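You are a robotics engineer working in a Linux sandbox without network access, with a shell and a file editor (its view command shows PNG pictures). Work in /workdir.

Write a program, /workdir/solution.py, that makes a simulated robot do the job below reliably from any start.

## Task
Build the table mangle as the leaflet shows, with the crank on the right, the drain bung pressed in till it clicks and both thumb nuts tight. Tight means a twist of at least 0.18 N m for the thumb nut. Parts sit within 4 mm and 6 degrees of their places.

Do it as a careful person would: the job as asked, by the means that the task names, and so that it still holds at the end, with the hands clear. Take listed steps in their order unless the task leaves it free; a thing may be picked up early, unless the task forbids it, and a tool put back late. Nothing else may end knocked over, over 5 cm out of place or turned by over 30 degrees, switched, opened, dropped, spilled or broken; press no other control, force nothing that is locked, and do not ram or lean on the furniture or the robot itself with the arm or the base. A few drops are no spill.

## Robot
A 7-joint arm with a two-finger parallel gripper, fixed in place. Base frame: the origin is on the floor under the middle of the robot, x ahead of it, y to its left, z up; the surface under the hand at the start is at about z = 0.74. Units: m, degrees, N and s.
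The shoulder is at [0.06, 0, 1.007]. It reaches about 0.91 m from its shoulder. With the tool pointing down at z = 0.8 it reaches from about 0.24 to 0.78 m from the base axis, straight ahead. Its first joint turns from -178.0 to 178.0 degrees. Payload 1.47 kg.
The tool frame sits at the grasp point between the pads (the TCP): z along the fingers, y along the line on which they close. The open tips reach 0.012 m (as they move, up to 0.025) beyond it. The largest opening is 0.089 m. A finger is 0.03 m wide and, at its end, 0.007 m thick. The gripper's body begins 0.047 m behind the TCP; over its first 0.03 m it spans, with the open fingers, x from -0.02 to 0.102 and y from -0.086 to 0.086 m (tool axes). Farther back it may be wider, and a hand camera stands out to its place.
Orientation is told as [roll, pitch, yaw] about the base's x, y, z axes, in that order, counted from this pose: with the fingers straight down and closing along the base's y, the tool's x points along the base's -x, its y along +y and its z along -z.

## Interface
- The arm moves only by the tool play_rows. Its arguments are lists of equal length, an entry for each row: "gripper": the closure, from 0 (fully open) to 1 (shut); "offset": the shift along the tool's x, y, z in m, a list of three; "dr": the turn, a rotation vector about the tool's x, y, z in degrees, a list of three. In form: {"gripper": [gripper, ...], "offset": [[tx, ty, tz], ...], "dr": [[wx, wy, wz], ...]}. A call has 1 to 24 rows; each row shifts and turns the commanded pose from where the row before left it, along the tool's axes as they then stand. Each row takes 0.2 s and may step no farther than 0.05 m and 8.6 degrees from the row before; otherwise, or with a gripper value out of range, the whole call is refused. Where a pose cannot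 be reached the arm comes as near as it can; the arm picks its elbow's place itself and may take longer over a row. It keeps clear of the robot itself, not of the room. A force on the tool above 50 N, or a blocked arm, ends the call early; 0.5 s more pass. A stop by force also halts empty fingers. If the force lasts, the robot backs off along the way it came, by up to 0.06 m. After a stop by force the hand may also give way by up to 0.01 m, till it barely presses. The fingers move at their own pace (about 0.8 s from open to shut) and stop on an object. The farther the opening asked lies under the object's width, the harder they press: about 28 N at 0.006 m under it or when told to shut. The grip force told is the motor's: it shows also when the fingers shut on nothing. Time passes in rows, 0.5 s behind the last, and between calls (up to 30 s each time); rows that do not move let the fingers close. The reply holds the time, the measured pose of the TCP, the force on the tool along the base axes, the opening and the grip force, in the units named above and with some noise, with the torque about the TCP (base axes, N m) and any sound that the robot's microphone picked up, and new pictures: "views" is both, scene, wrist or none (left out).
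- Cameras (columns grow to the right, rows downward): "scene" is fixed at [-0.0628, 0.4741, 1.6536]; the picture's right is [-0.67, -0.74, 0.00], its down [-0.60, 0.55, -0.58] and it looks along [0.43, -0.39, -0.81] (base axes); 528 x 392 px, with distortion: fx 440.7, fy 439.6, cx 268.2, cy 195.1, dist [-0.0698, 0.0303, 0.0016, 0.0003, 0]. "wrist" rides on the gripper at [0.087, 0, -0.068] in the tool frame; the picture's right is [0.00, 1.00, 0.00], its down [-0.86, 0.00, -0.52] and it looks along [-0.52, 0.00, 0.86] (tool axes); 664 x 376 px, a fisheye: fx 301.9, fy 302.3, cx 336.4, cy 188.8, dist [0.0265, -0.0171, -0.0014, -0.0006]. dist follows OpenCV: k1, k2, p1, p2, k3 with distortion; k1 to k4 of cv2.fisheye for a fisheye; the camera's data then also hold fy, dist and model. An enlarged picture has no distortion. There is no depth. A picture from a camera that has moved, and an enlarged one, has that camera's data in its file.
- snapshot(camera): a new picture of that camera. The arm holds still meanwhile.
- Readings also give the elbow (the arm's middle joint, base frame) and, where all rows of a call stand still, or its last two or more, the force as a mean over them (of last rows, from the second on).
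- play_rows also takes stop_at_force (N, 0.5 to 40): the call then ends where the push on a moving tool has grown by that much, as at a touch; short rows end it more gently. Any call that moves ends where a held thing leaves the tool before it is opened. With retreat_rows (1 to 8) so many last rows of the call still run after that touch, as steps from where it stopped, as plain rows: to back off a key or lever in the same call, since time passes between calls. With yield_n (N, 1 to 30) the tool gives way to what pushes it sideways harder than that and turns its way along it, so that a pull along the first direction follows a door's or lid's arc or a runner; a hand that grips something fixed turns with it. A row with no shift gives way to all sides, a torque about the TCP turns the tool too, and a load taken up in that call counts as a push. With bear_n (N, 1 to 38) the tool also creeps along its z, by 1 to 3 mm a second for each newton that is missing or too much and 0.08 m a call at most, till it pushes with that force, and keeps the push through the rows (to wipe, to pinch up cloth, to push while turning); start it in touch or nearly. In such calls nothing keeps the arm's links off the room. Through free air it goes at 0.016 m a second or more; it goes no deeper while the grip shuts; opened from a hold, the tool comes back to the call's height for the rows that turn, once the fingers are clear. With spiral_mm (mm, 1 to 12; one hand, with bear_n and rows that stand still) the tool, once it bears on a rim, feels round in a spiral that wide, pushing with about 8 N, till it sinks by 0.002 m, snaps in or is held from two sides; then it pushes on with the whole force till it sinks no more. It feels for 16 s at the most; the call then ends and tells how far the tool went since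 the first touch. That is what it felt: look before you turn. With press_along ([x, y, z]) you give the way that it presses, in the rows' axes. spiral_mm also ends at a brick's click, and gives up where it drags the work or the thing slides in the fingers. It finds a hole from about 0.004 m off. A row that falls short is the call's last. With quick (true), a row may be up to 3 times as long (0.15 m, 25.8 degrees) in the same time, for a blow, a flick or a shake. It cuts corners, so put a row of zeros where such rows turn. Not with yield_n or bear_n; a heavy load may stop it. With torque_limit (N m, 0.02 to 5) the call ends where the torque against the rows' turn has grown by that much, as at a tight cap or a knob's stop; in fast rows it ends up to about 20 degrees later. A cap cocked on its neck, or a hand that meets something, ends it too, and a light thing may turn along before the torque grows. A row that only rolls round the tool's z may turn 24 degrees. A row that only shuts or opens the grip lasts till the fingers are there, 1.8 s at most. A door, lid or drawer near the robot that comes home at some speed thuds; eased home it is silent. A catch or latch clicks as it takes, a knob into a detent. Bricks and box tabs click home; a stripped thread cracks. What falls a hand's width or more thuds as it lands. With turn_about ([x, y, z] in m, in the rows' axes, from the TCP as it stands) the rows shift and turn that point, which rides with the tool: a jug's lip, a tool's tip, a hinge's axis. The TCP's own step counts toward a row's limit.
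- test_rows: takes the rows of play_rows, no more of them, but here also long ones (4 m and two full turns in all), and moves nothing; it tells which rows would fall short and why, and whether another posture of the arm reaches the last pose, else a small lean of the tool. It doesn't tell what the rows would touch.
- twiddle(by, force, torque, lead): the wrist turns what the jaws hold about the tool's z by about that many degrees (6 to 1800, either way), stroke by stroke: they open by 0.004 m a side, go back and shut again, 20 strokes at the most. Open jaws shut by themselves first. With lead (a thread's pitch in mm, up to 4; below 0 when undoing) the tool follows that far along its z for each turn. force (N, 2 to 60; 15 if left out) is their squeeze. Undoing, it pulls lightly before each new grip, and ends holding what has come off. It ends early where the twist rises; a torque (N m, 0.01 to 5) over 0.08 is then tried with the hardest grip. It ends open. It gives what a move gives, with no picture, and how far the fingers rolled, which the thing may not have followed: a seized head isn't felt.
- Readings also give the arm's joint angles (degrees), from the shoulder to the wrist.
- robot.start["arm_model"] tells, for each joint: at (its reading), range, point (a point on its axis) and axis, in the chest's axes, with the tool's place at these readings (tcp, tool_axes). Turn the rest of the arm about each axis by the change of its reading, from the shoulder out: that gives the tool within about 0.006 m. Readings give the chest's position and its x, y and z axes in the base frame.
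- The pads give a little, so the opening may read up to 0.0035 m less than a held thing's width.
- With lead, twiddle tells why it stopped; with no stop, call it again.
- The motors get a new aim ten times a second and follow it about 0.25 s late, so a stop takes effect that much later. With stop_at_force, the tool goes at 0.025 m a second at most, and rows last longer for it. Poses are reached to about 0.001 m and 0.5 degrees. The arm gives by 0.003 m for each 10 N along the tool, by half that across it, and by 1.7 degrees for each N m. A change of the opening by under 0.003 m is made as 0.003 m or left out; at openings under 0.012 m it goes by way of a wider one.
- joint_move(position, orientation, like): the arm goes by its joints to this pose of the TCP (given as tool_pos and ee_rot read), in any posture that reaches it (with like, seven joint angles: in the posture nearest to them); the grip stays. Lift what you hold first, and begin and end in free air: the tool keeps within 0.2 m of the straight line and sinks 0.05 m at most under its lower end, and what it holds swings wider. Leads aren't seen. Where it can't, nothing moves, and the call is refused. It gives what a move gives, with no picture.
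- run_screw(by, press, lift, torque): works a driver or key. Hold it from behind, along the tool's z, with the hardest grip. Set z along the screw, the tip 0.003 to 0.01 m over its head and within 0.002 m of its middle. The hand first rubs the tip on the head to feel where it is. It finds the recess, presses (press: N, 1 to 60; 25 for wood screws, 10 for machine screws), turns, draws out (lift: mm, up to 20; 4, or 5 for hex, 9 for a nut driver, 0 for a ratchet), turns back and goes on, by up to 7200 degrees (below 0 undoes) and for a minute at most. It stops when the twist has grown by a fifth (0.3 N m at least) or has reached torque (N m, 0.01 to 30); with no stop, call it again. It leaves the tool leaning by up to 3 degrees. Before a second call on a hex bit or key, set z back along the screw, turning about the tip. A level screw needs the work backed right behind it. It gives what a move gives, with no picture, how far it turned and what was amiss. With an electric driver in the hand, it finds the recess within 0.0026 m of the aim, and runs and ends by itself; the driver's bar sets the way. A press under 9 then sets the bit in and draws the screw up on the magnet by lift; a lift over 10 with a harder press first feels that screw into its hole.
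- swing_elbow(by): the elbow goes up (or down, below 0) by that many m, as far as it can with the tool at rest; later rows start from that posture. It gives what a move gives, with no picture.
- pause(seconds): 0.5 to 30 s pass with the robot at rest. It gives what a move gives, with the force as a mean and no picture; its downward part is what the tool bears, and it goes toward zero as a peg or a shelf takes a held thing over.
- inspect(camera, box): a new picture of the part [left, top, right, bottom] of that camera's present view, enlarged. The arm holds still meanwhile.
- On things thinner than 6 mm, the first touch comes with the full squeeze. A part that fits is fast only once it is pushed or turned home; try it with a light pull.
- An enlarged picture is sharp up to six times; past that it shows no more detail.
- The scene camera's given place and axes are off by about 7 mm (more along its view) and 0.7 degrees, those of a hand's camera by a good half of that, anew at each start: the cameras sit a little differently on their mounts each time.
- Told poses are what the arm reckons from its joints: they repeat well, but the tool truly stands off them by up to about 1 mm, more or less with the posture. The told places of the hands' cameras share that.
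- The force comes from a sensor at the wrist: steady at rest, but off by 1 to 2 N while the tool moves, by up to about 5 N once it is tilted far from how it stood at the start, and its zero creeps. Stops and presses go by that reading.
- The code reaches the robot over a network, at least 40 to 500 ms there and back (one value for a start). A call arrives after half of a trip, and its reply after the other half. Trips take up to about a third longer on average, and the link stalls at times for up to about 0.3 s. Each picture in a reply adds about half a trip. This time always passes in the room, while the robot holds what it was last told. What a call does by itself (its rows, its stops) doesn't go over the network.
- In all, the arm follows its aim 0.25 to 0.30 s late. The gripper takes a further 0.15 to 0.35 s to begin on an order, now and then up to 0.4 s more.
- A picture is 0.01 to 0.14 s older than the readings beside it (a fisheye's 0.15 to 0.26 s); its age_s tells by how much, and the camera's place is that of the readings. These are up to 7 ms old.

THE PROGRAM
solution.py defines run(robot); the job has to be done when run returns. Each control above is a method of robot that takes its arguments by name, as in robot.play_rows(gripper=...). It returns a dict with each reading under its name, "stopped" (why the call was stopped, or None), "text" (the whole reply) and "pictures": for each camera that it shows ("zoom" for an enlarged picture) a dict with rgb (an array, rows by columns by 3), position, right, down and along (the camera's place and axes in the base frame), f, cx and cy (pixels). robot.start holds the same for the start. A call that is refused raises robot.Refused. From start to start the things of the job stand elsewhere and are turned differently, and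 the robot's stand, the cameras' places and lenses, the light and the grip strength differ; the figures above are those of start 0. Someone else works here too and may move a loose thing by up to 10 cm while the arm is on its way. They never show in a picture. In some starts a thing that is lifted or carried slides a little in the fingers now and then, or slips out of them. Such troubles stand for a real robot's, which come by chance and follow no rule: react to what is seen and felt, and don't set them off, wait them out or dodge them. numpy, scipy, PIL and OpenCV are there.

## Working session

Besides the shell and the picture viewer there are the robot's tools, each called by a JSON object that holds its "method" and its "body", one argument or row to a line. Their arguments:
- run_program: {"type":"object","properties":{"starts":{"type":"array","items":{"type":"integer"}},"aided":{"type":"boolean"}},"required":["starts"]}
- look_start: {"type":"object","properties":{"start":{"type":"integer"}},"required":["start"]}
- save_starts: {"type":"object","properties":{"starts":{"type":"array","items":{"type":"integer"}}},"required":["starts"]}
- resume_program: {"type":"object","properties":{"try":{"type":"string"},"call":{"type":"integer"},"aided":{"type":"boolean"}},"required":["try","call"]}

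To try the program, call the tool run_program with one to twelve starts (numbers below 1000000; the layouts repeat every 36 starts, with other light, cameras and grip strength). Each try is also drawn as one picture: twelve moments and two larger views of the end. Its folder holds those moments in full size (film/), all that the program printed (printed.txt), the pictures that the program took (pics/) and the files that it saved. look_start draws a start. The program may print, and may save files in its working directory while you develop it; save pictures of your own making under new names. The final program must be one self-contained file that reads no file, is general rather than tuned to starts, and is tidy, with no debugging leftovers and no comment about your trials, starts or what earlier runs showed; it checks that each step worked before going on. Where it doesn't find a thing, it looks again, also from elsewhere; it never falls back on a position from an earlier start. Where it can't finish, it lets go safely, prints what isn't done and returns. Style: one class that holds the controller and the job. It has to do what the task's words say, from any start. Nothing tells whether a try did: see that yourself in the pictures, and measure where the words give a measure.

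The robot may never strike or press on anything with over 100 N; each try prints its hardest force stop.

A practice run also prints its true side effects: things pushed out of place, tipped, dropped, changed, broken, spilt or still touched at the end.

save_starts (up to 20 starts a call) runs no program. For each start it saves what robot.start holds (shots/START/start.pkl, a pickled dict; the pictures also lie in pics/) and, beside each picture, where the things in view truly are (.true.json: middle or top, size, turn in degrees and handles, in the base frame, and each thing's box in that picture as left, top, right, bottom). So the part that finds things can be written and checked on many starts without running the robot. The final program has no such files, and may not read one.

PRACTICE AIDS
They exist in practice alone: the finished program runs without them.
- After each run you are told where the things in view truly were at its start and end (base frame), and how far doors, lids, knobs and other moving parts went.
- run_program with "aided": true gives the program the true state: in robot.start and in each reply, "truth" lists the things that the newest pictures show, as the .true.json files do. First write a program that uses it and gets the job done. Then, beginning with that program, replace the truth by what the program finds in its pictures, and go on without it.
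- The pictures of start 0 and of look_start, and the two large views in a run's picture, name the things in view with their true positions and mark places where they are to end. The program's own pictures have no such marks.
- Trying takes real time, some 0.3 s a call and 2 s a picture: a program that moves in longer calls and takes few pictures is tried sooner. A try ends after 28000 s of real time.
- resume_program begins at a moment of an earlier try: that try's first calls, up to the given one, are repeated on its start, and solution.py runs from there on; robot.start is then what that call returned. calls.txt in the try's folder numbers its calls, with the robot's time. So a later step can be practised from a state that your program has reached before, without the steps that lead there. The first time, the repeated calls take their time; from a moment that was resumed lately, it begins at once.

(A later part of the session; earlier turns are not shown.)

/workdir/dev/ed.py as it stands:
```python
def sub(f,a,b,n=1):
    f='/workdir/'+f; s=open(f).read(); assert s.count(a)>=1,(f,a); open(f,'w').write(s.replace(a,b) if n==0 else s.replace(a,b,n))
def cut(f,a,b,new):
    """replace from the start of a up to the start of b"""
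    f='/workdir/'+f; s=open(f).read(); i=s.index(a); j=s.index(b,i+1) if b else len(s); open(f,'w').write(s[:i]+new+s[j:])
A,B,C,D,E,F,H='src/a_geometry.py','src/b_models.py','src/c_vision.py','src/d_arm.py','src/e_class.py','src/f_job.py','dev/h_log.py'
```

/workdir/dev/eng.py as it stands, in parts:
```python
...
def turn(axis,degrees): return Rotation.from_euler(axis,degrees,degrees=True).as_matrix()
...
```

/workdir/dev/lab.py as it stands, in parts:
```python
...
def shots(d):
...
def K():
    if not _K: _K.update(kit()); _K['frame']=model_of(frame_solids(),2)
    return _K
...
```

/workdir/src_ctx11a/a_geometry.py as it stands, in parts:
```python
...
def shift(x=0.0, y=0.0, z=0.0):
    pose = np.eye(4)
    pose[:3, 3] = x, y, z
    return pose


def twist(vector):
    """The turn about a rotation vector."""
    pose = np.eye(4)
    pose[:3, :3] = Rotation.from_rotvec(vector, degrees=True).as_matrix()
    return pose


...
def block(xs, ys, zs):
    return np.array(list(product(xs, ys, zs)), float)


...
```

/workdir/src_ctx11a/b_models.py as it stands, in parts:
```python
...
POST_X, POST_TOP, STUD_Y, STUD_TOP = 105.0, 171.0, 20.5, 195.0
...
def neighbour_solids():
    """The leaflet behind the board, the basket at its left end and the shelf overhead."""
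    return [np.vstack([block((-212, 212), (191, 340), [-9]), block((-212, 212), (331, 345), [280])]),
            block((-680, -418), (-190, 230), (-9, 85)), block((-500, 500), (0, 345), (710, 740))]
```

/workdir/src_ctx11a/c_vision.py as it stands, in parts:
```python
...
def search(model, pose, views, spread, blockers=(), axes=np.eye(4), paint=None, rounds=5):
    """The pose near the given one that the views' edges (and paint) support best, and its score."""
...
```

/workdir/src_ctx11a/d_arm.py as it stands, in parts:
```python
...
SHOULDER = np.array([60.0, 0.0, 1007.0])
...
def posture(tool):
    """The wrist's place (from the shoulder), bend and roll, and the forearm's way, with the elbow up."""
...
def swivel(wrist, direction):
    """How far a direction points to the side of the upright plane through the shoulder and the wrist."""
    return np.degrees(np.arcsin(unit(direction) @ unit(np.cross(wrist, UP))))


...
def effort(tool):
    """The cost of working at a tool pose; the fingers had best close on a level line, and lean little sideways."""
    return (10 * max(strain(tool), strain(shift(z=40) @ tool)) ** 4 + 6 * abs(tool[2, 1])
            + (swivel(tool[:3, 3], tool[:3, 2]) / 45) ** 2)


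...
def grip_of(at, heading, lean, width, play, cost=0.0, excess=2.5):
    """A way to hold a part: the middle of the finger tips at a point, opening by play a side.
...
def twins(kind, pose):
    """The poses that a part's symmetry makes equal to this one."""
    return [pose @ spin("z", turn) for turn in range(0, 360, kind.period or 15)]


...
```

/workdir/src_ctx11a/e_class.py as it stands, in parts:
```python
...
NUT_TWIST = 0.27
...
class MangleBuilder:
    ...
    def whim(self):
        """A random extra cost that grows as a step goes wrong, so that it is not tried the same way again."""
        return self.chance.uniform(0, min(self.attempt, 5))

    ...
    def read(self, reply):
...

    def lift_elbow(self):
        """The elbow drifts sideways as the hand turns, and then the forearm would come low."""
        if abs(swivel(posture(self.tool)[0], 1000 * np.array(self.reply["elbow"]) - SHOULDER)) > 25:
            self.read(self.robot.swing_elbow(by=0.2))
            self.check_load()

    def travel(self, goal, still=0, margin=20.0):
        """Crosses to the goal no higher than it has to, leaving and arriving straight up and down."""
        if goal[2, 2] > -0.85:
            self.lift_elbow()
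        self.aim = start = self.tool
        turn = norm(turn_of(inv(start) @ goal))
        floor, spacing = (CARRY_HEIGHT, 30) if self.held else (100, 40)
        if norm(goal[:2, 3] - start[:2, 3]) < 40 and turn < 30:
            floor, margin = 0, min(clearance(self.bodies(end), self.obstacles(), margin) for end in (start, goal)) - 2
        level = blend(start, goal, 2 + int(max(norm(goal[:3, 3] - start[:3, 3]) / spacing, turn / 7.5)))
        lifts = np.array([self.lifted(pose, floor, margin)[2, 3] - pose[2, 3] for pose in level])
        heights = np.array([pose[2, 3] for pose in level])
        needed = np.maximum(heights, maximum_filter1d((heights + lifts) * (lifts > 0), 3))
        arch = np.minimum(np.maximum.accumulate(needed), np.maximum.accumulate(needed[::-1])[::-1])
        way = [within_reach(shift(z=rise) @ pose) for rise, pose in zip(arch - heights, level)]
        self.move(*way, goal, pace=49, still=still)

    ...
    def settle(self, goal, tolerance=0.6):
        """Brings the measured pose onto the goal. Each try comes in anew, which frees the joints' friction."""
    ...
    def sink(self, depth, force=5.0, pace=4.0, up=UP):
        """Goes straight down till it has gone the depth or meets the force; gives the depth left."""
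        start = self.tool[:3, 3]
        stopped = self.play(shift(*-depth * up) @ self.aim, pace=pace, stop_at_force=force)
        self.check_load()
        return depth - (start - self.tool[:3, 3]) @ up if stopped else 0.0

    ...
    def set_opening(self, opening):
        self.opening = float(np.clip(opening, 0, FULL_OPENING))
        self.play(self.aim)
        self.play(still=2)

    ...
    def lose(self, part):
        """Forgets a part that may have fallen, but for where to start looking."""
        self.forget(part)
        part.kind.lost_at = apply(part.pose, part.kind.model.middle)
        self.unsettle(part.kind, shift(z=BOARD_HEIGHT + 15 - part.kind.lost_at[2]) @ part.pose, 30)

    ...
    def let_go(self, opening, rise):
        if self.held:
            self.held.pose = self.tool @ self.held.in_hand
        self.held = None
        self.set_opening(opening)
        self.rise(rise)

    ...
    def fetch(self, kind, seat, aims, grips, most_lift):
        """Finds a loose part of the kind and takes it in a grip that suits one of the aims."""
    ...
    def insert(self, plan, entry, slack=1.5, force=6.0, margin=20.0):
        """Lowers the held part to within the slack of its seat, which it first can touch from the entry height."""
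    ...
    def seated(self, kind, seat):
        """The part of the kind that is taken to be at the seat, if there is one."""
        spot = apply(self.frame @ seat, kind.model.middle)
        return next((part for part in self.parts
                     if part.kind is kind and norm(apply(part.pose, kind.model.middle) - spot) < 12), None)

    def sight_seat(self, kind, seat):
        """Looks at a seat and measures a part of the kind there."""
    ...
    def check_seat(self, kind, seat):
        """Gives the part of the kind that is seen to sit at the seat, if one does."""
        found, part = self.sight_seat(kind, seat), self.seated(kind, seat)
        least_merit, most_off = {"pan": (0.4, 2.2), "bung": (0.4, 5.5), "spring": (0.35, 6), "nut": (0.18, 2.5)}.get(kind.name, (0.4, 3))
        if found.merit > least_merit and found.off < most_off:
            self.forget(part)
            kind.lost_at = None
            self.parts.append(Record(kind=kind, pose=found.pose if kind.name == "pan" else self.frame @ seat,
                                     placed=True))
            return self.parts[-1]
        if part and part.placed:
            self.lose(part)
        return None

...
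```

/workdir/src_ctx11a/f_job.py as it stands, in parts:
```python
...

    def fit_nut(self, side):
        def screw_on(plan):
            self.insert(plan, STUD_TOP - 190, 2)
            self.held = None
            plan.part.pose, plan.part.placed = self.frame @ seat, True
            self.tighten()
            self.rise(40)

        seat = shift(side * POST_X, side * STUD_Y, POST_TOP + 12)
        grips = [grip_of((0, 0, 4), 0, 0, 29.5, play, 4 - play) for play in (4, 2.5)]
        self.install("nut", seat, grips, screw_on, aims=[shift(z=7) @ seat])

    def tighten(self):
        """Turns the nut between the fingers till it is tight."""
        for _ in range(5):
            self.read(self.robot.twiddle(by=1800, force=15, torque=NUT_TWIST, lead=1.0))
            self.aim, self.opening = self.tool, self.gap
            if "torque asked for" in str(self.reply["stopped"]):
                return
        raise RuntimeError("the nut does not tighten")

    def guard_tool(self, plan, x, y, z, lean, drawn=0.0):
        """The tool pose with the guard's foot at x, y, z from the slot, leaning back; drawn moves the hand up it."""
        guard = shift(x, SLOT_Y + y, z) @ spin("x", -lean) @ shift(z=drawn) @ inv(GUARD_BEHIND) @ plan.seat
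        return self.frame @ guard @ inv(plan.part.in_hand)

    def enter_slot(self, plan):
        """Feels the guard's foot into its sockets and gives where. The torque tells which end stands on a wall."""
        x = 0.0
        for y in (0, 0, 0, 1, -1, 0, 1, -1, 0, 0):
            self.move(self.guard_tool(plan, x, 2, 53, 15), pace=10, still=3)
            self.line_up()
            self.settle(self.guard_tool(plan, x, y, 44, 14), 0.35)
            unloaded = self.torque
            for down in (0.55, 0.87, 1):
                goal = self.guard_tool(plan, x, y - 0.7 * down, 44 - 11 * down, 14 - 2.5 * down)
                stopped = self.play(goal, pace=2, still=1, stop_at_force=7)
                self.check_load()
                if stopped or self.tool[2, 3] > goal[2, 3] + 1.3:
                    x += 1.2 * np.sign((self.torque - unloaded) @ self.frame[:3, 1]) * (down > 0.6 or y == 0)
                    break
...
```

View /tmp/a.png

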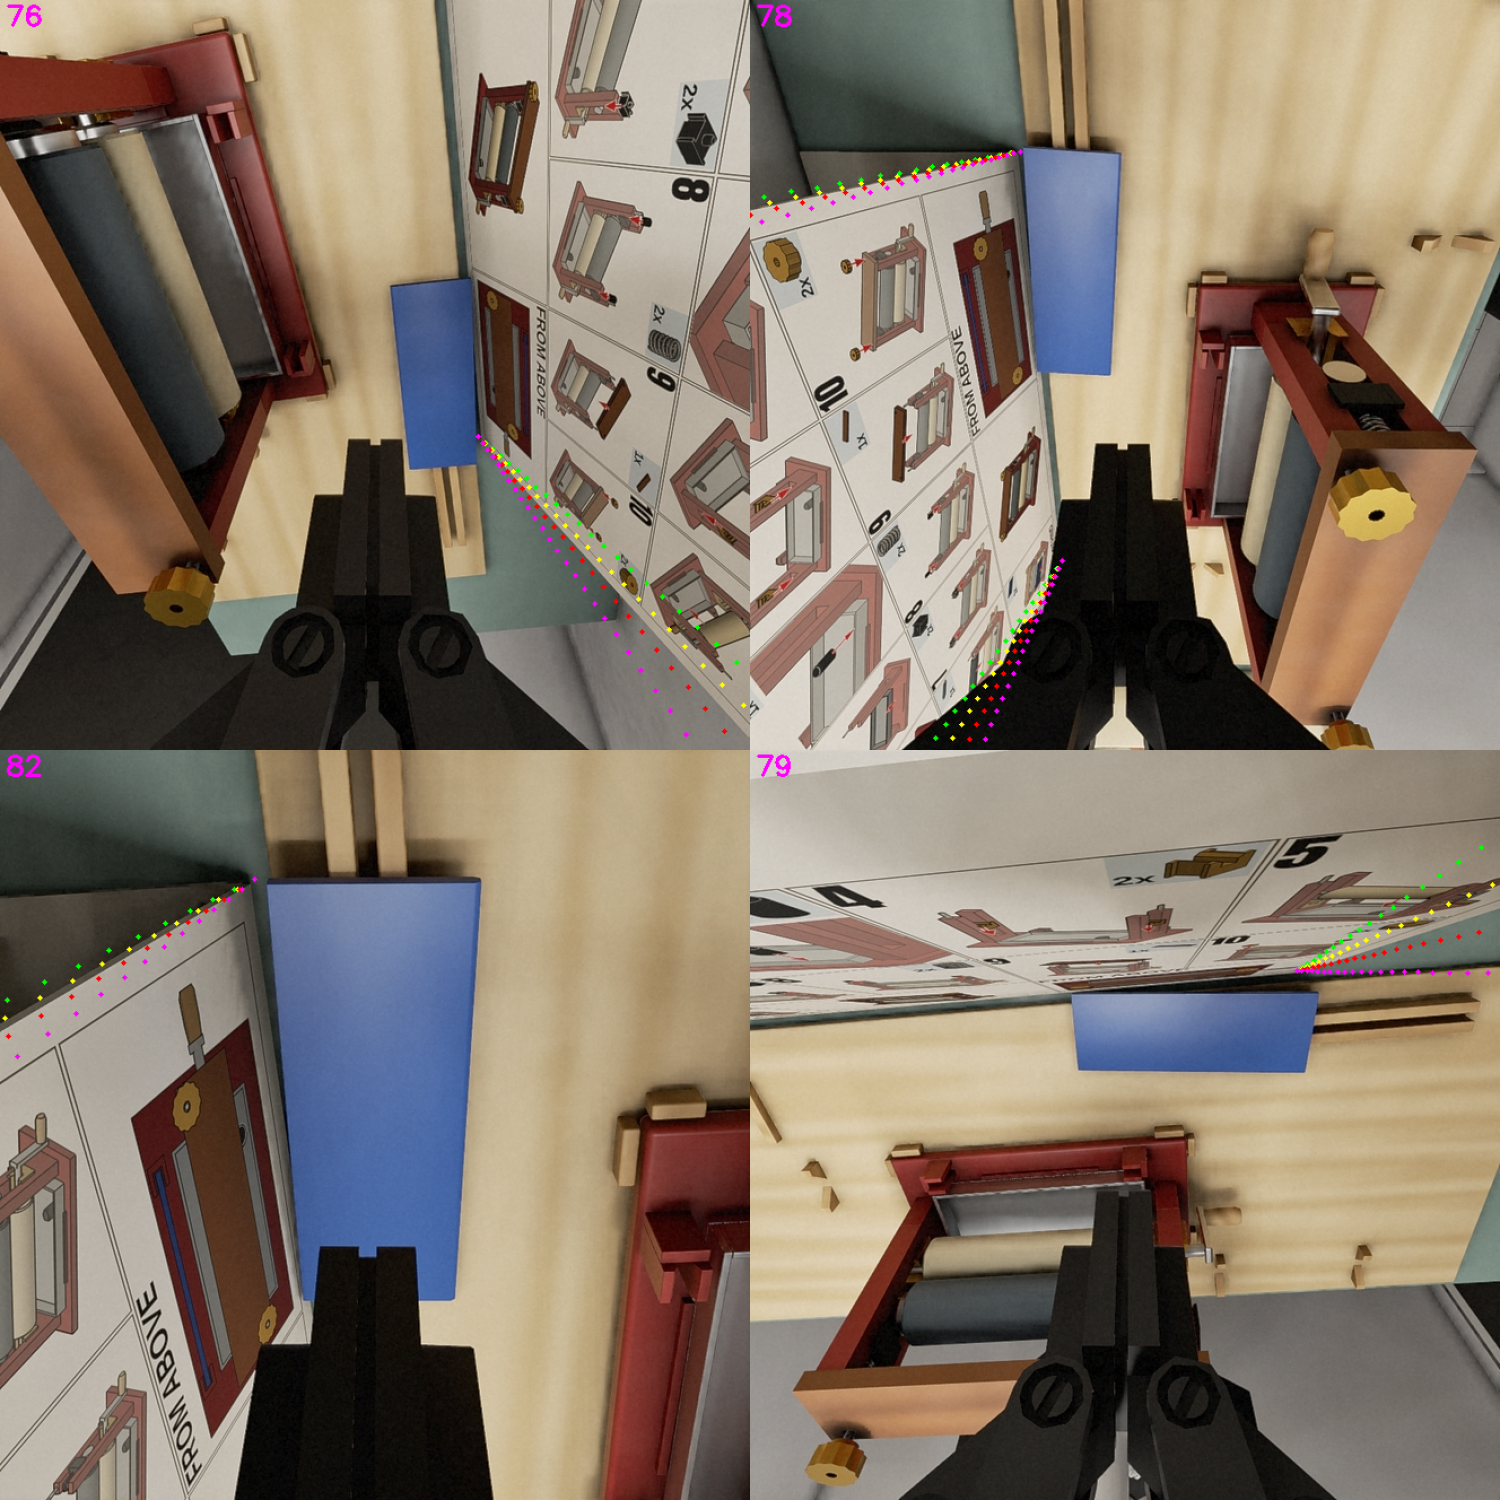

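```bash
cd /workdir; python3 - <<'EOF'
exec(open('dev/ed.py').read())
sub(B,"block((-212, 212), (331, 345), [280])","block((-212, 212), (295, 305), [280])")
sub(E,'''    def lift_elbow(self):
        """The elbow drifts sideways as the hand turns, and then the forearm would come low."""
        if abs(swivel(posture(self.tool)[0], 1000 * np.array(self.reply["elbow"]) - SHOULDER)) > 25:
''','''    def lift_elbow(self, most_swivel):
        """The elbow drifts sideways as the hand turns; the forearm then comes low and the wrist runs out of turn."""
        if abs(swivel(posture(self.tool)[0], 1000 * np.array(self.reply["elbow"]) - SHOULDER)) > most_swivel:
''')
sub(E,'''        if goal[2, 2] > -0.85:
            self.lift_elbow()
''','''        self.lift_elbow(25 if goal[2, 2] > -0.85 else 40)
''')
sub(H,'''def lift_elbow(self):
        e=self.reply['elbow'];super().lift_elbow()''','''def lift_elbow(self,m):
        e=self.reply['elbow'];super().lift_elbow(m)''')
cut(F,"    def fit_nut(self","    def guard_tool(",'''    def fit_nut(self, side):
        """Sets a nut on its stud, unless an earlier try has left one there, and turns it tight."""
        kind, seat = self.kinds["nut"], shift(side * POST_X, side * STUD_Y, POST_TOP + 12)
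        grips = [grip_of((0, 0, 4), 0, 0, 29.5, play, 4 - play) for play in (4, 2.5)]
        nut = earlier = self.seated(kind, seat)
        if earlier:
            self.reach_round(nut, self.frame @ shift(z=3) @ seat, grips[0])
        else:
            self.insert(self.fetch(kind, seat, [shift(z=7) @ seat], grips, 0), STUD_TOP - 190, 2)
            nut, self.held = self.held, None
        nut.pose, nut.placed = self.frame @ seat, True
        try:
            self.tighten(nut, grips[0].width)
        finally:
            self.let_go(grips[0].width + 12, 40)
        found = self.sight_seat(kind, seat)
        if found.merit > 0.18 and found.off > 2.5 + 1.5 * bool(earlier) or found.merit <= 0.18 and not earlier:
            raise RuntimeError("the nut is not seen to be down on the bar")

    def reach_round(self, nut, pose, grip):
        """Lowers the open fingers round a nut that is on its stud."""
        goal = min((twin @ grip.pose for twin in twins(nut.kind, pose)), key=lambda tool: effort(tool) + self.whim())
        self.opening = grip.width + 4 * grip.play
        self.travel(shift(z=30) @ goal)
        self.settle(shift(z=22) @ goal)
        self.sink(22)

    def tighten(self, nut, width):
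        """Turns the nut between the fingers till it is tight."""
        self.set_opening(width - 8)
        if abs(self.gap - width) > 4:
            self.lose(nut)
            raise RuntimeError("the nut is not on its stud")
        for _ in range(5):
            self.read(self.robot.twiddle(by=1800, force=15, torque=NUT_TWIST, lead=1.0))
            self.aim, self.opening = self.tool, self.gap
            if "torque asked for" in str(self.reply["stopped"]):
                return
            if "no room" in str(self.reply["stopped"]):
                break
        raise RuntimeError("the nut is not tight yet")

''')
sub(H,'''    def tighten(self):
        if QUICK: self.set_opening(43); self.quick=True; return
        super().tighten();''','''    def tighten(self,*a):
        if QUICK: self.set_opening(43); self.quick=True; return
        super().tighten(*a);''')
sub(E,''', "nut": (0.18, 2.5)}''','''}''')
EOF
awk '/SLIP crank/{f=1} f' runs/041_start60/log.txt | cut -c1-200 | grep -v "   frame\|   sink" | head -50
```

```text
  436   SLIP crank roller after 8.3 s, 386 mm [260.7 103.5 102.4 | -19.8 -0.4 0.1] call 217
  436   FORGET crank roller [260.7 103.5 102.4 | -19.8 -0.4 0.1] pic 47 merit 0.69 firm 0.89
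  436 SAY Trouble: the crank roller slipped out of the fingers. pic 47 call 217
  450   seat crank roller pic 48 merit 0.10 sup 0.33 n 484 off 4.9 [-3.4 4.1 69.1 | -20.0 0.6 -0.8]
  465     match crank roller 0.58 sup 0.80 n 1067 [243.9 12.2 20.9 | 64.0 -0.3 -2.4] pics [49, 50, 51, 52]
  465     match crank roller 0.50 sup 0.82 n 573 [243.8 12.7 22.4 | 0.3 47.0 171.9] pics [49, 50, 51, 52]
  465   stock () {'fallen': True} ['crank roller[243.9 12.2 20.9 | 64.0 -0.3 -2.4]'] missing [] 17.4s
  492   FORGET crank roller [243.9 12.2 20.9 | 64.0 -0.3 -2.4] pic 55 merit 0.22 firm 0.25
  492     match crank roller 0.53 sup 0.72 n 1383 [243.3 13.0 21.1 | 63.3 -1.8 -1.0] pics [53, 54, 55]
  499   FORGET block [359.8 15.3 0.6 | -0.0 -0.0 -179.8] pic 56 merit 0.12 firm 0.50
  512   stock () {} ['block[359.7 -14.2 0.0 | 0.0 0.0 -1.7]'] missing [] 0.4s
  514   plan cost 2.6 lift 0.0 take [243.3 13.0 21.1 | 63.3 -1.8 -1.0] grip [-26.0 4.5 2.6 | 120.0 0.0 0.0] 0.3s
  529   picked pic 61 merit 0.60 firm 0.79 moved [0.4 2.7 0.6 | -0.8 0.3 -0.5] gap 44.0 F [-0.4 -0.5 -4.4] grip 27.4
  539    hold crank roller pic 62 0.85 185 [ 0.1 -0.1  0.8] [ 0.  -0.2  0.5]
  547    settle [-0.8  0.4  0.3] 8
  554    carried 25.8 s 701 mm top 177
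  563   seat crank roller pic 63 merit 0.24 sup 0.47 n 346 off 1.5 [1.3 0.7 69.3 | -20.0 -0.2 0.2]
  563 SAY Trouble: the crank roller is not in its place. pic 63 call 271
  570 SAY Trouble: the crank roller was not found. pic 63 call 275
  576 SAY Trouble: the crank roller was not found. pic 63 call 279
  582 SAY Trouble: the crank roller was not found. pic 63 call 283
  588 SAY Trouble: the crank roller was not found. pic 63 call 287
  593 SAY Trouble: the crank roller was not found. pic 63 call 291
  599 SAY Trouble: the crank roller was not found. pic 63 call 295
  605 SAY Trouble: the crank roller was not found. pic 63 call 299
  610 SAY Trouble: the crank roller was not found. pic 63 call 303
  616 SAY Trouble: the crank roller was not found. pic 63 call 307
  622 SAY Trouble: the crank roller was not found. pic 63 call 311
  622 SAY Stopped: a step went wrong too often. Not done: the crank roller, the plain roller, the left pressure block, the right pressure block, the left spring, the right spring, the top bar, the lef
  628 mem 339 cpu 77
```

```bash
cd /workdir; awk '/SLIP pan/{f=1} f' runs/041_start64/log.txt | cut -c1-200 | grep -v "   frame\|   sink" | head -30
```

```text
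   96   SLIP pan after 8.9 s, 232 mm [-244.8 107.3 76.2 | 0.1 0.2 -0.1] call 40
   96   FORGET pan [-244.8 107.3 76.2 | 0.1 0.2 -0.1] pic 11 merit 0.85 firm 0.77
   96 SAY Trouble: the pan slipped out of the fingers. pic 11 call 40
  109   seat pan pic 12 merit 0.07 sup 0.23 n 744 off 3.2 [3.0 0.7 13.9 | -0.1 -0.1 0.2]
  129   FORGET plain roller [-270.2 40.1 27.9 | 0.0 -0.0 0.0] pic 16 merit 0.26 firm 0.52
  129     match pan 1.04 sup 0.83 n 1110 [-251.1 76.7 12.0 | 150.4 -3.6 -2.6] pics [13, 14, 15, 16]
  129   stock () {'fallen': True} ['pan[-251.1 76.7 12.0 | 150.4 -3.6 -2.6]'] missing [] 9.3s
  144   stock () {} [] missing ['plain roller'] 0.7s
  160   stock () {} [] missing ['plain roller'] 1.2s
  160   stock () {'fallen': True} [] missing ['plain roller'] 3.5s
  178   stock () {} [] missing ['plain roller'] 1.0s
  178     match plain roller 0.33 sup 0.61 n 1255 [-270.3 39.8 27.7 | 0.0 -0.2 0.2] pics [18, 19, 20, 21, 22, 23, 24, 25]
  178     match plain roller 0.33 sup 0.63 n 1261 [-270.4 39.8 27.8 | 0.0 -0.2 0.2] pics [18, 19, 20, 21, 22, 23, 24, 25]
  178   stock () {'fallen': True} [] missing ['plain roller'] 2.8s
  192   FORGET pan [-251.1 76.7 12.0 | 150.4 -3.6 -2.6] pic 27 merit 0.14 firm 0.14
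  196   stock () {} [] missing ['pan', 'plain roller'] 2.9s
  196     match plain roller 0.30 sup 0.59 n 1241 [-270.1 39.9 28.2 | 0.0 -0.1 0.2] pics [21, 22, 23, 24, 25, 26, 27, 28]
  196     match pan 0.55 sup 0.65 n 2031 [-258.9 72.3 19.4 | -33.2 -3.0 -2.9] pics [21, 22, 23, 24, 25, 26, 27, 28]
  196     match pan 0.54 sup 0.63 n 1015 [-255.6 98.6 -15.2 | 3.3 124.9 127.3] pics [21, 22, 23, 24, 25, 26, 27, 28]
  196     match pan 0.32 sup 0.53 n 417 [-99.5 -66.9 156.5 | 82.8 2.2 -7.5] pics [21, 22, 23, 24, 25, 26, 27, 28]
  196   stock () {'fallen': True} ['pan[-258.9 72.3 19.4 | -33.2 -3.0 -2.9]'] missing ['plain roller'] 15.6s
  227   stock () {} [] missing ['plain roller'] 0.8s
  227     match plain roller 0.60 sup 0.81 n 932 [-270.4 39.8 27.6 | 0.0 -0.1 0.1] pics [24, 25, 26, 27, 28, 29, 30, 31]
  227     match plain roller 0.53 sup 0.78 n 845 [-270.4 39.8 27.7 | 0.0 -0.2 0.1] pics [24, 25, 26, 27, 28, 29, 30, 31]
  227   stock () {'fallen': True} ['plain roller[-270.4 39.8 27.6 | 0.0 -0.1 0.1]'] missing [] 2.8s
  246   FORGET pan [-258.9 72.3 19.4 | -33.2 -3.0 -2.9] pic 34 merit 0.45 firm 0.71
  246     match pan 0.85 sup 0.83 n 2462 [-253.7 71.3 31.5 | -34.5 -1.0 -2.5] pics [32, 33, 34]
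  257   ends pic 36 [-253.2 72.0 31.6 | -34.2 -0.5 -2.6]
  257   plan None 0.0s
  257   move aside [-253.2 72.0 31.6 | -34.2 -0.5 -2.6] -> ('[-300.0 -85.0 0.0 | 0.0 0.0 -0.0]', 'tool', '[-166.8 77.5 65.6 | 127.1 122.0 -3.4]') 2.4s
```

```bash
cd /workdir; awk '/move aside .-253/{f=1} f' runs/041_start64/log.txt | cut -c1-200 | grep -v "   frame\|   sink\|stock" | head -32
```

```text
  257   move aside [-253.2 72.0 31.6 | -34.2 -0.5 -2.6] -> ('[-300.0 -85.0 0.0 | 0.0 0.0 -0.0]', 'tool', '[-166.8 77.5 65.6 | 127.1 122.0 -3.4]') 2.4s
  272   picked pic 37 merit 0.81 firm 0.84 moved [-0.6 -0.4 -0.6 | -0.0 -0.4 -0.1] gap 2.8 F [-0.7 -0.4 -0.9] grip 25.4
  276    hold pan pic 38 0.74 694 [-0.7  0.6  2.4] [-0.3 -0.   0.3]
  283    carried 12.5 s 240 mm top 33
  303   FORGET pan [-300.0 -85.0 0.0 | 0.0 0.0 -0.0] pic 41 merit 0.81 firm 0.84
  303     match pan 0.78 sup 0.82 n 2199 [-300.3 -84.6 0.2 | 0.4 -0.2 0.1] pics [39, 40, 41]
  314   ends pic 43 [-299.8 -84.8 -0.8 | -0.3 0.4 -179.9]
  314   plan cost 11.5 lift 0.0 take [-299.8 -84.8 -0.8 | -0.3 0.4 -179.9] grip [-26.0 0.0 18.6 | 180.0 0.0 0.0] 0.8s
  329   picked pic 44 merit 0.72 firm 0.74 moved [0.4 -0.5 1.1 | -1.1 0.1 0.0] gap 86.0 F [-0.7 -0.1 -0.9] grip 27.3
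  343    hold pan pic 45 0.76 642 [-0.   0.1  0.2] [ 0.  -0.1  0.1]
  356    carried 28.5 s 679 mm top 76
  366   seat pan pic 46 merit 0.92 sup 0.88 n 799 off 1.3 [1.0 -0.8 13.5 | -0.0 -0.0 -0.1]
  366 == 1 fit_bung () call 143 real 429
  374   ends pic 48 [-97.8 -106.8 7.7 | 84.8 57.7 -84.8]
  374   plan None 0.0s
  374   move aside [-97.8 -106.8 7.7 | 84.8 57.7 -84.8] -> ('[-222.7 127.6 8.5 | 9.0 89.7 -9.0]', 'tool', '[-102.6 -118.9 28.7 | 148.8 101.3 0.0]') 1.2s
  392   picked pic 49 merit 1.07 firm 0.84 moved [-0.1 0.1 0.9 | -0.2 -0.0 -0.0] gap 16.4 F [-0.4 -0.5  0.4] grip 22.0
  397    hold bung pic 50 0.91 232 [-0.   0.7 -0.3] [-0. -0.  0.]
  404    carried 13.7 s 316 mm top 29
  421   FORGET bung [-222.7 127.6 8.5 | 9.0 89.7 -9.0] pic 53 merit 1.07 firm 0.84
  421     match bung 0.75 sup 0.79 n 797 [-218.5 128.3 19.0 | 146.7 -18.7 88.7] pics [51, 52, 53]
  434   ends pic 55 [-218.2 128.0 18.8 | 146.7 -18.8 88.7]
  434   plan None 0.0s
  434   move aside [-218.2 128.0 18.8 | 146.7 -18.8 88.7] -> ('[-223.0 126.0 8.5 | 124.9 -5.0 124.9]', 'tool', '[-200.7 123.5 32.7 | -20.4 -159.1 -3.5]') 1.7s
  450   picked pic 56 merit 0.75 firm 0.66 moved [-0.2 -0.6 -0.2 | -0.1 0.0 0.1] gap 16.8 F [-0.6 -0.7  0.7] grip 21.6
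  452    hold bung pic 57 0.93 226 [-0.   0.7 -0.2] [0. 0. 0.]
  464    carried 16.0 s 67 mm top 30
  482   FORGET bung [-223.0 126.0 8.5 | 124.9 -5.0 124.9] pic 60 merit 0.75 firm 0.66
  482     match bung 0.71 sup 0.76 n 785 [-218.4 128.6 18.8 | 148.2 -15.0 90.0] pics [58, 59, 60]
  494   ends pic 62 [-193.5 123.7 6.0 | -6.0 -62.4 -9.8]
  494   plan None 0.0s
  494   move aside [-193.5 123.7 6.0 | -6.0 -62.4 -9.8] -> ('[-295.4 -42.9 8.5 | 53.6 -77.9 53.6]', 'tool', '[-195.4 124.1 30.6 | -171.6 16.4 41.9]') 2.6s
```

```bash
cd /workdir; python3 dev/show.py 041_start64 39r,41r,42r,43r,44r,46r 3 500; grep -n "def search" -A42 src/c_vision.py; grep -n "def paint_at" -A32 src/c_vision.py
```

```text
129:def search(model, pose, views, spread, blockers=(), axes=np.eye(4), paint=None, rounds=5):
130-    """The pose near the given one that the views' edges (and paint) support best, and its score."""
131-    chance = np.random.default_rng(0)
132-    spread = np.array(spread, float)
133-    score = 0.0
134-    for _ in range(rounds):
135-        pivot = pivot_of(model, pose, axes)
136-        changes = chance.uniform(-1, 1, (240, 6)) * spread
137-        changes[0] = 0
138-        turns = Rotation.from_rotvec(changes[:, 3:], degrees=True).as_matrix().transpose(0, 2, 1)
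139-        total, count = np.zeros(len(changes)), 0
140-        for view in views:
141-            points, normals, rim = outline(view, model, pose, blockers, 120)
142-            if len(points) < 12:
143-                continue
144-            spots = pixels(view, apply(inv(view.pose) @ pivot,
145-                                       apply(inv(pivot), points) @ turns + changes[:, None, :3]))
146-            wander = np.sqrt(((spots - spots[0]) ** 2).sum(2).mean())
147-            level = int(np.clip(np.round(np.log2(wander / 4 + 0.1)), 0, 4))
148-            doubled = np.c_[normals[:, 0] ** 2 - normals[:, 1] ** 2, 2 * normals[:, 0] * normals[:, 1]]
149-            total += (edges_at(view, spots, level) * doubled).sum((1, 2))
150-            if paint:
151-                step = (1 + 2 ** level) * normals * rim[:, None]
152-                inside, outside = (paint_at(view, paint, spots + s * step, level) for s in SIDES)
153-                total += (inside - 0.7 * outside).sum(1)
154-            count += len(points)
155-        if not count:
156-            return pose, 0.0
157-        pose, score = nudged(pose, pivot, changes[total.argmax()]), total.max() / count
158-        spread *= 0.55
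159-    return pose, score
160-
161-
162-def fit(model, pose, views, doubt, blockers=(), axes=np.eye(4), reaches=(5, 4, 3, 3), mount_doubt=None):
163-    """Draws the model's edges onto the views' edges by weighted least squares.
164-
165-    doubt is how far off each of the six changes may be. With mount_doubt the cameras' common
166-    mounting error is fitted too and the views are put right. Gives the pose, the share of edge
167-    points that then lie on an edge (support), and that share among those that fix x or y (firm).
168-    """
169-    doubt = np.r_[doubt, np.zeros(6) if mount_doubt is None else mount_doubt]
170-    moved = np.zeros(12)
171-    for reach in reaches:
220:def paint_at(view, paint, spots, level=0):
221-    """How much the spots look like the given paint, from 0 to 1, blurred to a level of the pyramid."""
222-    if view.paint != paint:
223-        red, green, blue = cv2.split(view.tone)
224-        colours, field = (red - green, green - blue, green), np.ones_like(red)
225-        wood = wood_among(np.column_stack([colour[::4, ::4].ravel() for colour in colours]))
226-        for colour, (low, high), softness in zip(colours, (PAINTS[paint] + wood[:, None]).tolist(), PAINT_SOFTNESS):
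227-            field = np.minimum(field, 0.5 + np.minimum(colour - low, high - colour) / softness)
228-        if paint == "coils":
229-            stripes = cv2.GaussianBlur(abs(green - cv2.GaussianBlur(green, (0, 0), 1.5)), (0, 0), 2)
230-            field = np.minimum(field, cv2.erode(stripes, np.ones((5, 5))) / 0.04 - 0.6)
231-        view.paint, view.painted = paint, pyramid(np.maximum(field, 0))
232-    return sample(view.painted[level], spots / 2 ** level)
233-
234-
235-def coiling(views, pose, blockers):
236-    """How much the views look like a spring's coils where one at the pose would show; about 0.7 if it is there."""
237-    points = apply(pose, lathe(product(range(4, 19, 2), (2, 4, 6)), sides=12))
238-    shares = [paint_at(view, "coils", project(view, points)[None])[0][unhidden(view, points, blockers)] for view in views]
239-    return np.concatenate(shares).sum() / max(sum(map(len, shares)), 100)
240-
241-
242-def paint_spots(views, kind, rest, grid, blockers, count):
243-    """The score, place and turn of the spots on a level grid where a part's outline best fits its paint."""
244-    seen, painted = np.full(grid.shape[:2], 0.3), np.zeros(grid.shape[:2])
245-    for view in views:
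246-        clear = unhidden(view, grid.reshape(-1, 3), blockers).reshape(seen.shape)
247-        seen += clear
248-        painted += clear * paint_at(view, "coils" if kind.paint == "wire" else kind.paint, project(view, grid))
249-    cell = norm(grid[0, 1, :2] - grid[0, 0, :2])
250-    half = abs(rest[:2, :3]) @ kind.size / 2 + 2
251-    steps = np.arange(-round(norm(half) / cell) - 4, round(norm(half) / cell) + 5) * cell
252-    turns = [0] if kind.small else range(0, 180, 10)
```

View /tmp/a.png

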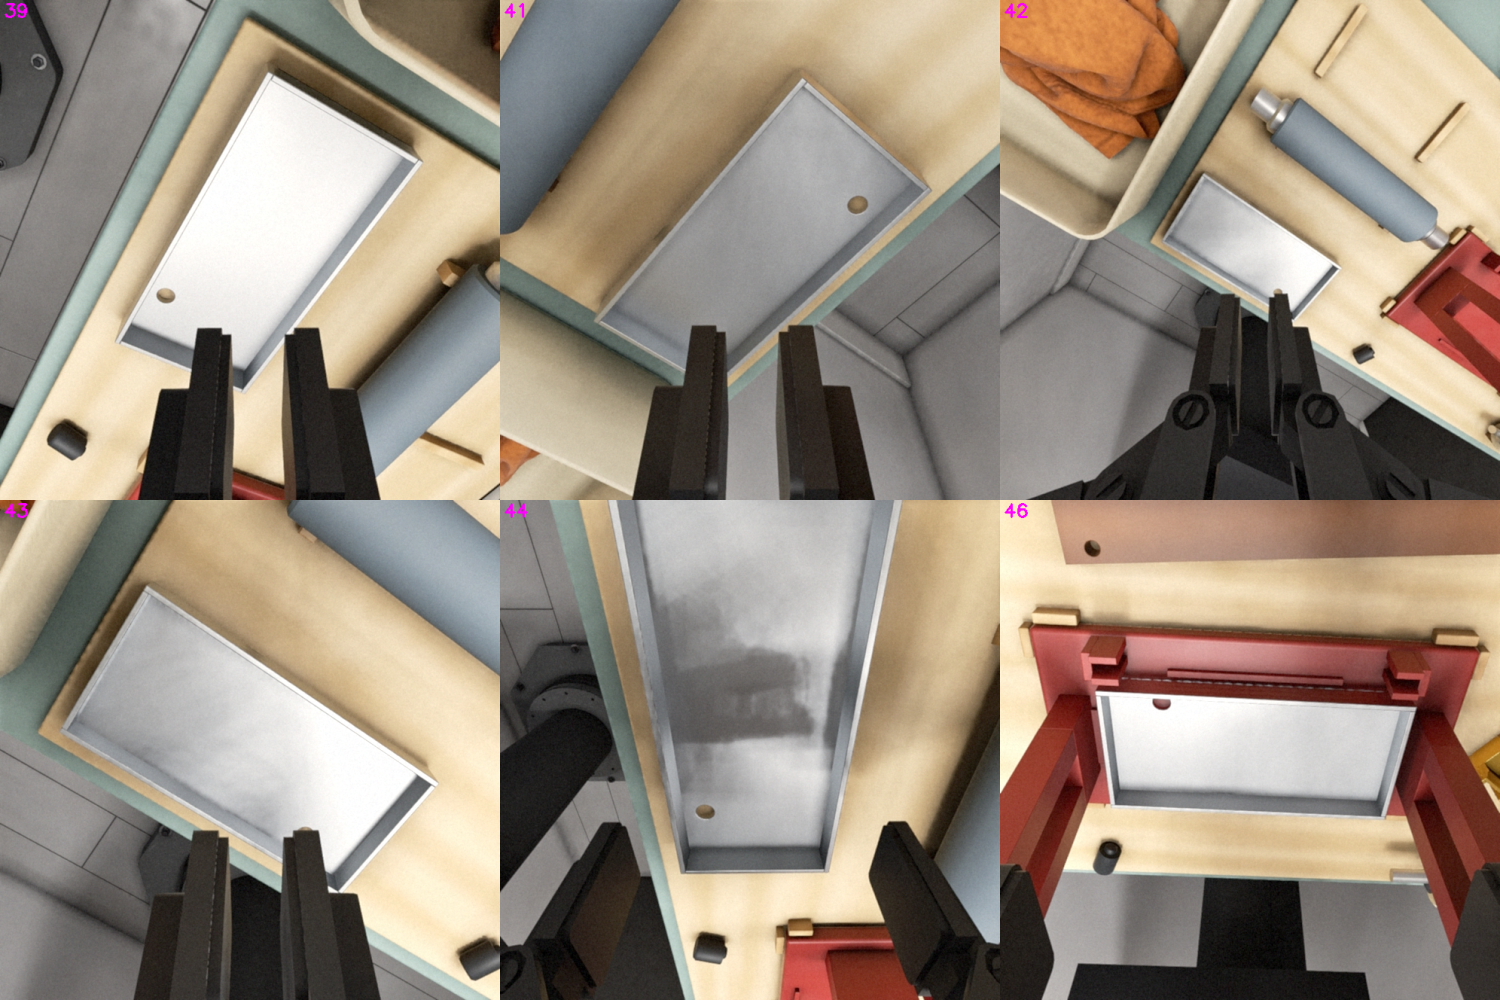

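```bash
cd /workdir; cat > /tmp/t.py <<'EOF'
exec(open('/workdir/dev/lab.py').read())
import re
k=K()['pan']
for d in sorted(glob.glob('/workdir/runs/03[4-7]_*')+glob.glob('/workdir/runs/041_*')):
    if not os.path.exists(d+'/shots.pkl'): continue
    L=open(d+'/log.txt').read().split('== 1 ')[0]
    if '== 0' not in L: continue
    V=shots(os.path.basename(d)); out=[]
    for m in re.finditer(r'(ends|seat pan) pic (\d+).*\[(.*)\|(.*)\]',L):
        v=V[int(m[2])]; P=v.s['frame']@shift(*map(float,m[3].split()))@twist(np.array(list(map(float,m[4].split()))))
        bl=[(K()['frame'],v.s['frame'])]
        out.append('%s %.2f/%.2f'%(m[1][0],*[search(k.mark,p,[v],(1,1,0,0,0,0),bl)[1] for p in (P,P@k.flip)]))
    print(os.path.basename(d),*out)
EOF
python3 /tmp/t.py
```

```text
034_start39 e 0.91/0.08 s 0.00/0.00 e 0.93/0.01 s 0.89/0.16
034_start40 e 0.91/0.01 s 0.90/0.16 s 0.89/0.17 e 0.92/0.13 s 0.89/0.17
034_start41 e 0.88/0.12 s 0.89/0.16
034_start42 e 0.84/0.10 s 0.01/0.00 e 0.89/0.10 s 0.89/0.18
034_start44 e 0.88/0.07 s 0.89/0.14
034_start46 e 0.87/0.01 s 0.88/0.16
034_start47 e 0.86/0.04 s 0.01/0.01 e 0.85/0.02 s 0.02/0.03 e 0.88/0.05 s 0.88/0.17
034_start50 e 0.89/0.02 s 0.01/0.01 s 0.00/0.01 s 0.00/0.00 s 0.01/0.01 s 0.01/0.01 s 0.01/0.01 s 0.01/0.01 s 0.00/0.01 s 0.01/0.01 s 0.02/0.00 s 0.00/0.00
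037_start51 e 0.92/0.05 s 0.90/0.15
037_start52 e 0.91/0.03 s 0.90/0.16
037_start53 e 0.91/0.04 s 0.91/0.17
037_start54 e 0.91/0.02 s 0.90/0.15
037_start55 e 0.90/0.01 s 0.89/0.16
037_start56 e 0.93/0.02 s 0.91/0.19
037_start57 e 0.92/0.05 s 0.90/0.16
037_start58 e 0.87/0.08 s 0.90/0.16
041_start59 e 0.90/0.06 s 0.91/0.17
041_start60 e 0.91/0.06 s 0.03/0.01 e 0.92/0.04 s 0.89/0.17
041_start61 e 0.89/0.02 s 0.88/0.16
041_start62 e 0.91/0.07 s 0.02/0.01 e 0.89/0.05 s 0.89/0.15
041_start63 e 0.91/0.04 s 0.90/0.18
041_start64 e 0.87/0.05 s -0.00/0.02 e 0.92/0.02 e 0.01/0.00 s 0.05/0.69
041_start65 e 0.86/0.03 s 0.04/0.04 e 0.89/0.13 s 0.87/0.17
041_start66 e 0.90/0.01 s 0.02/0.02 e 0.83/0.15 s 0.89/0.21
```

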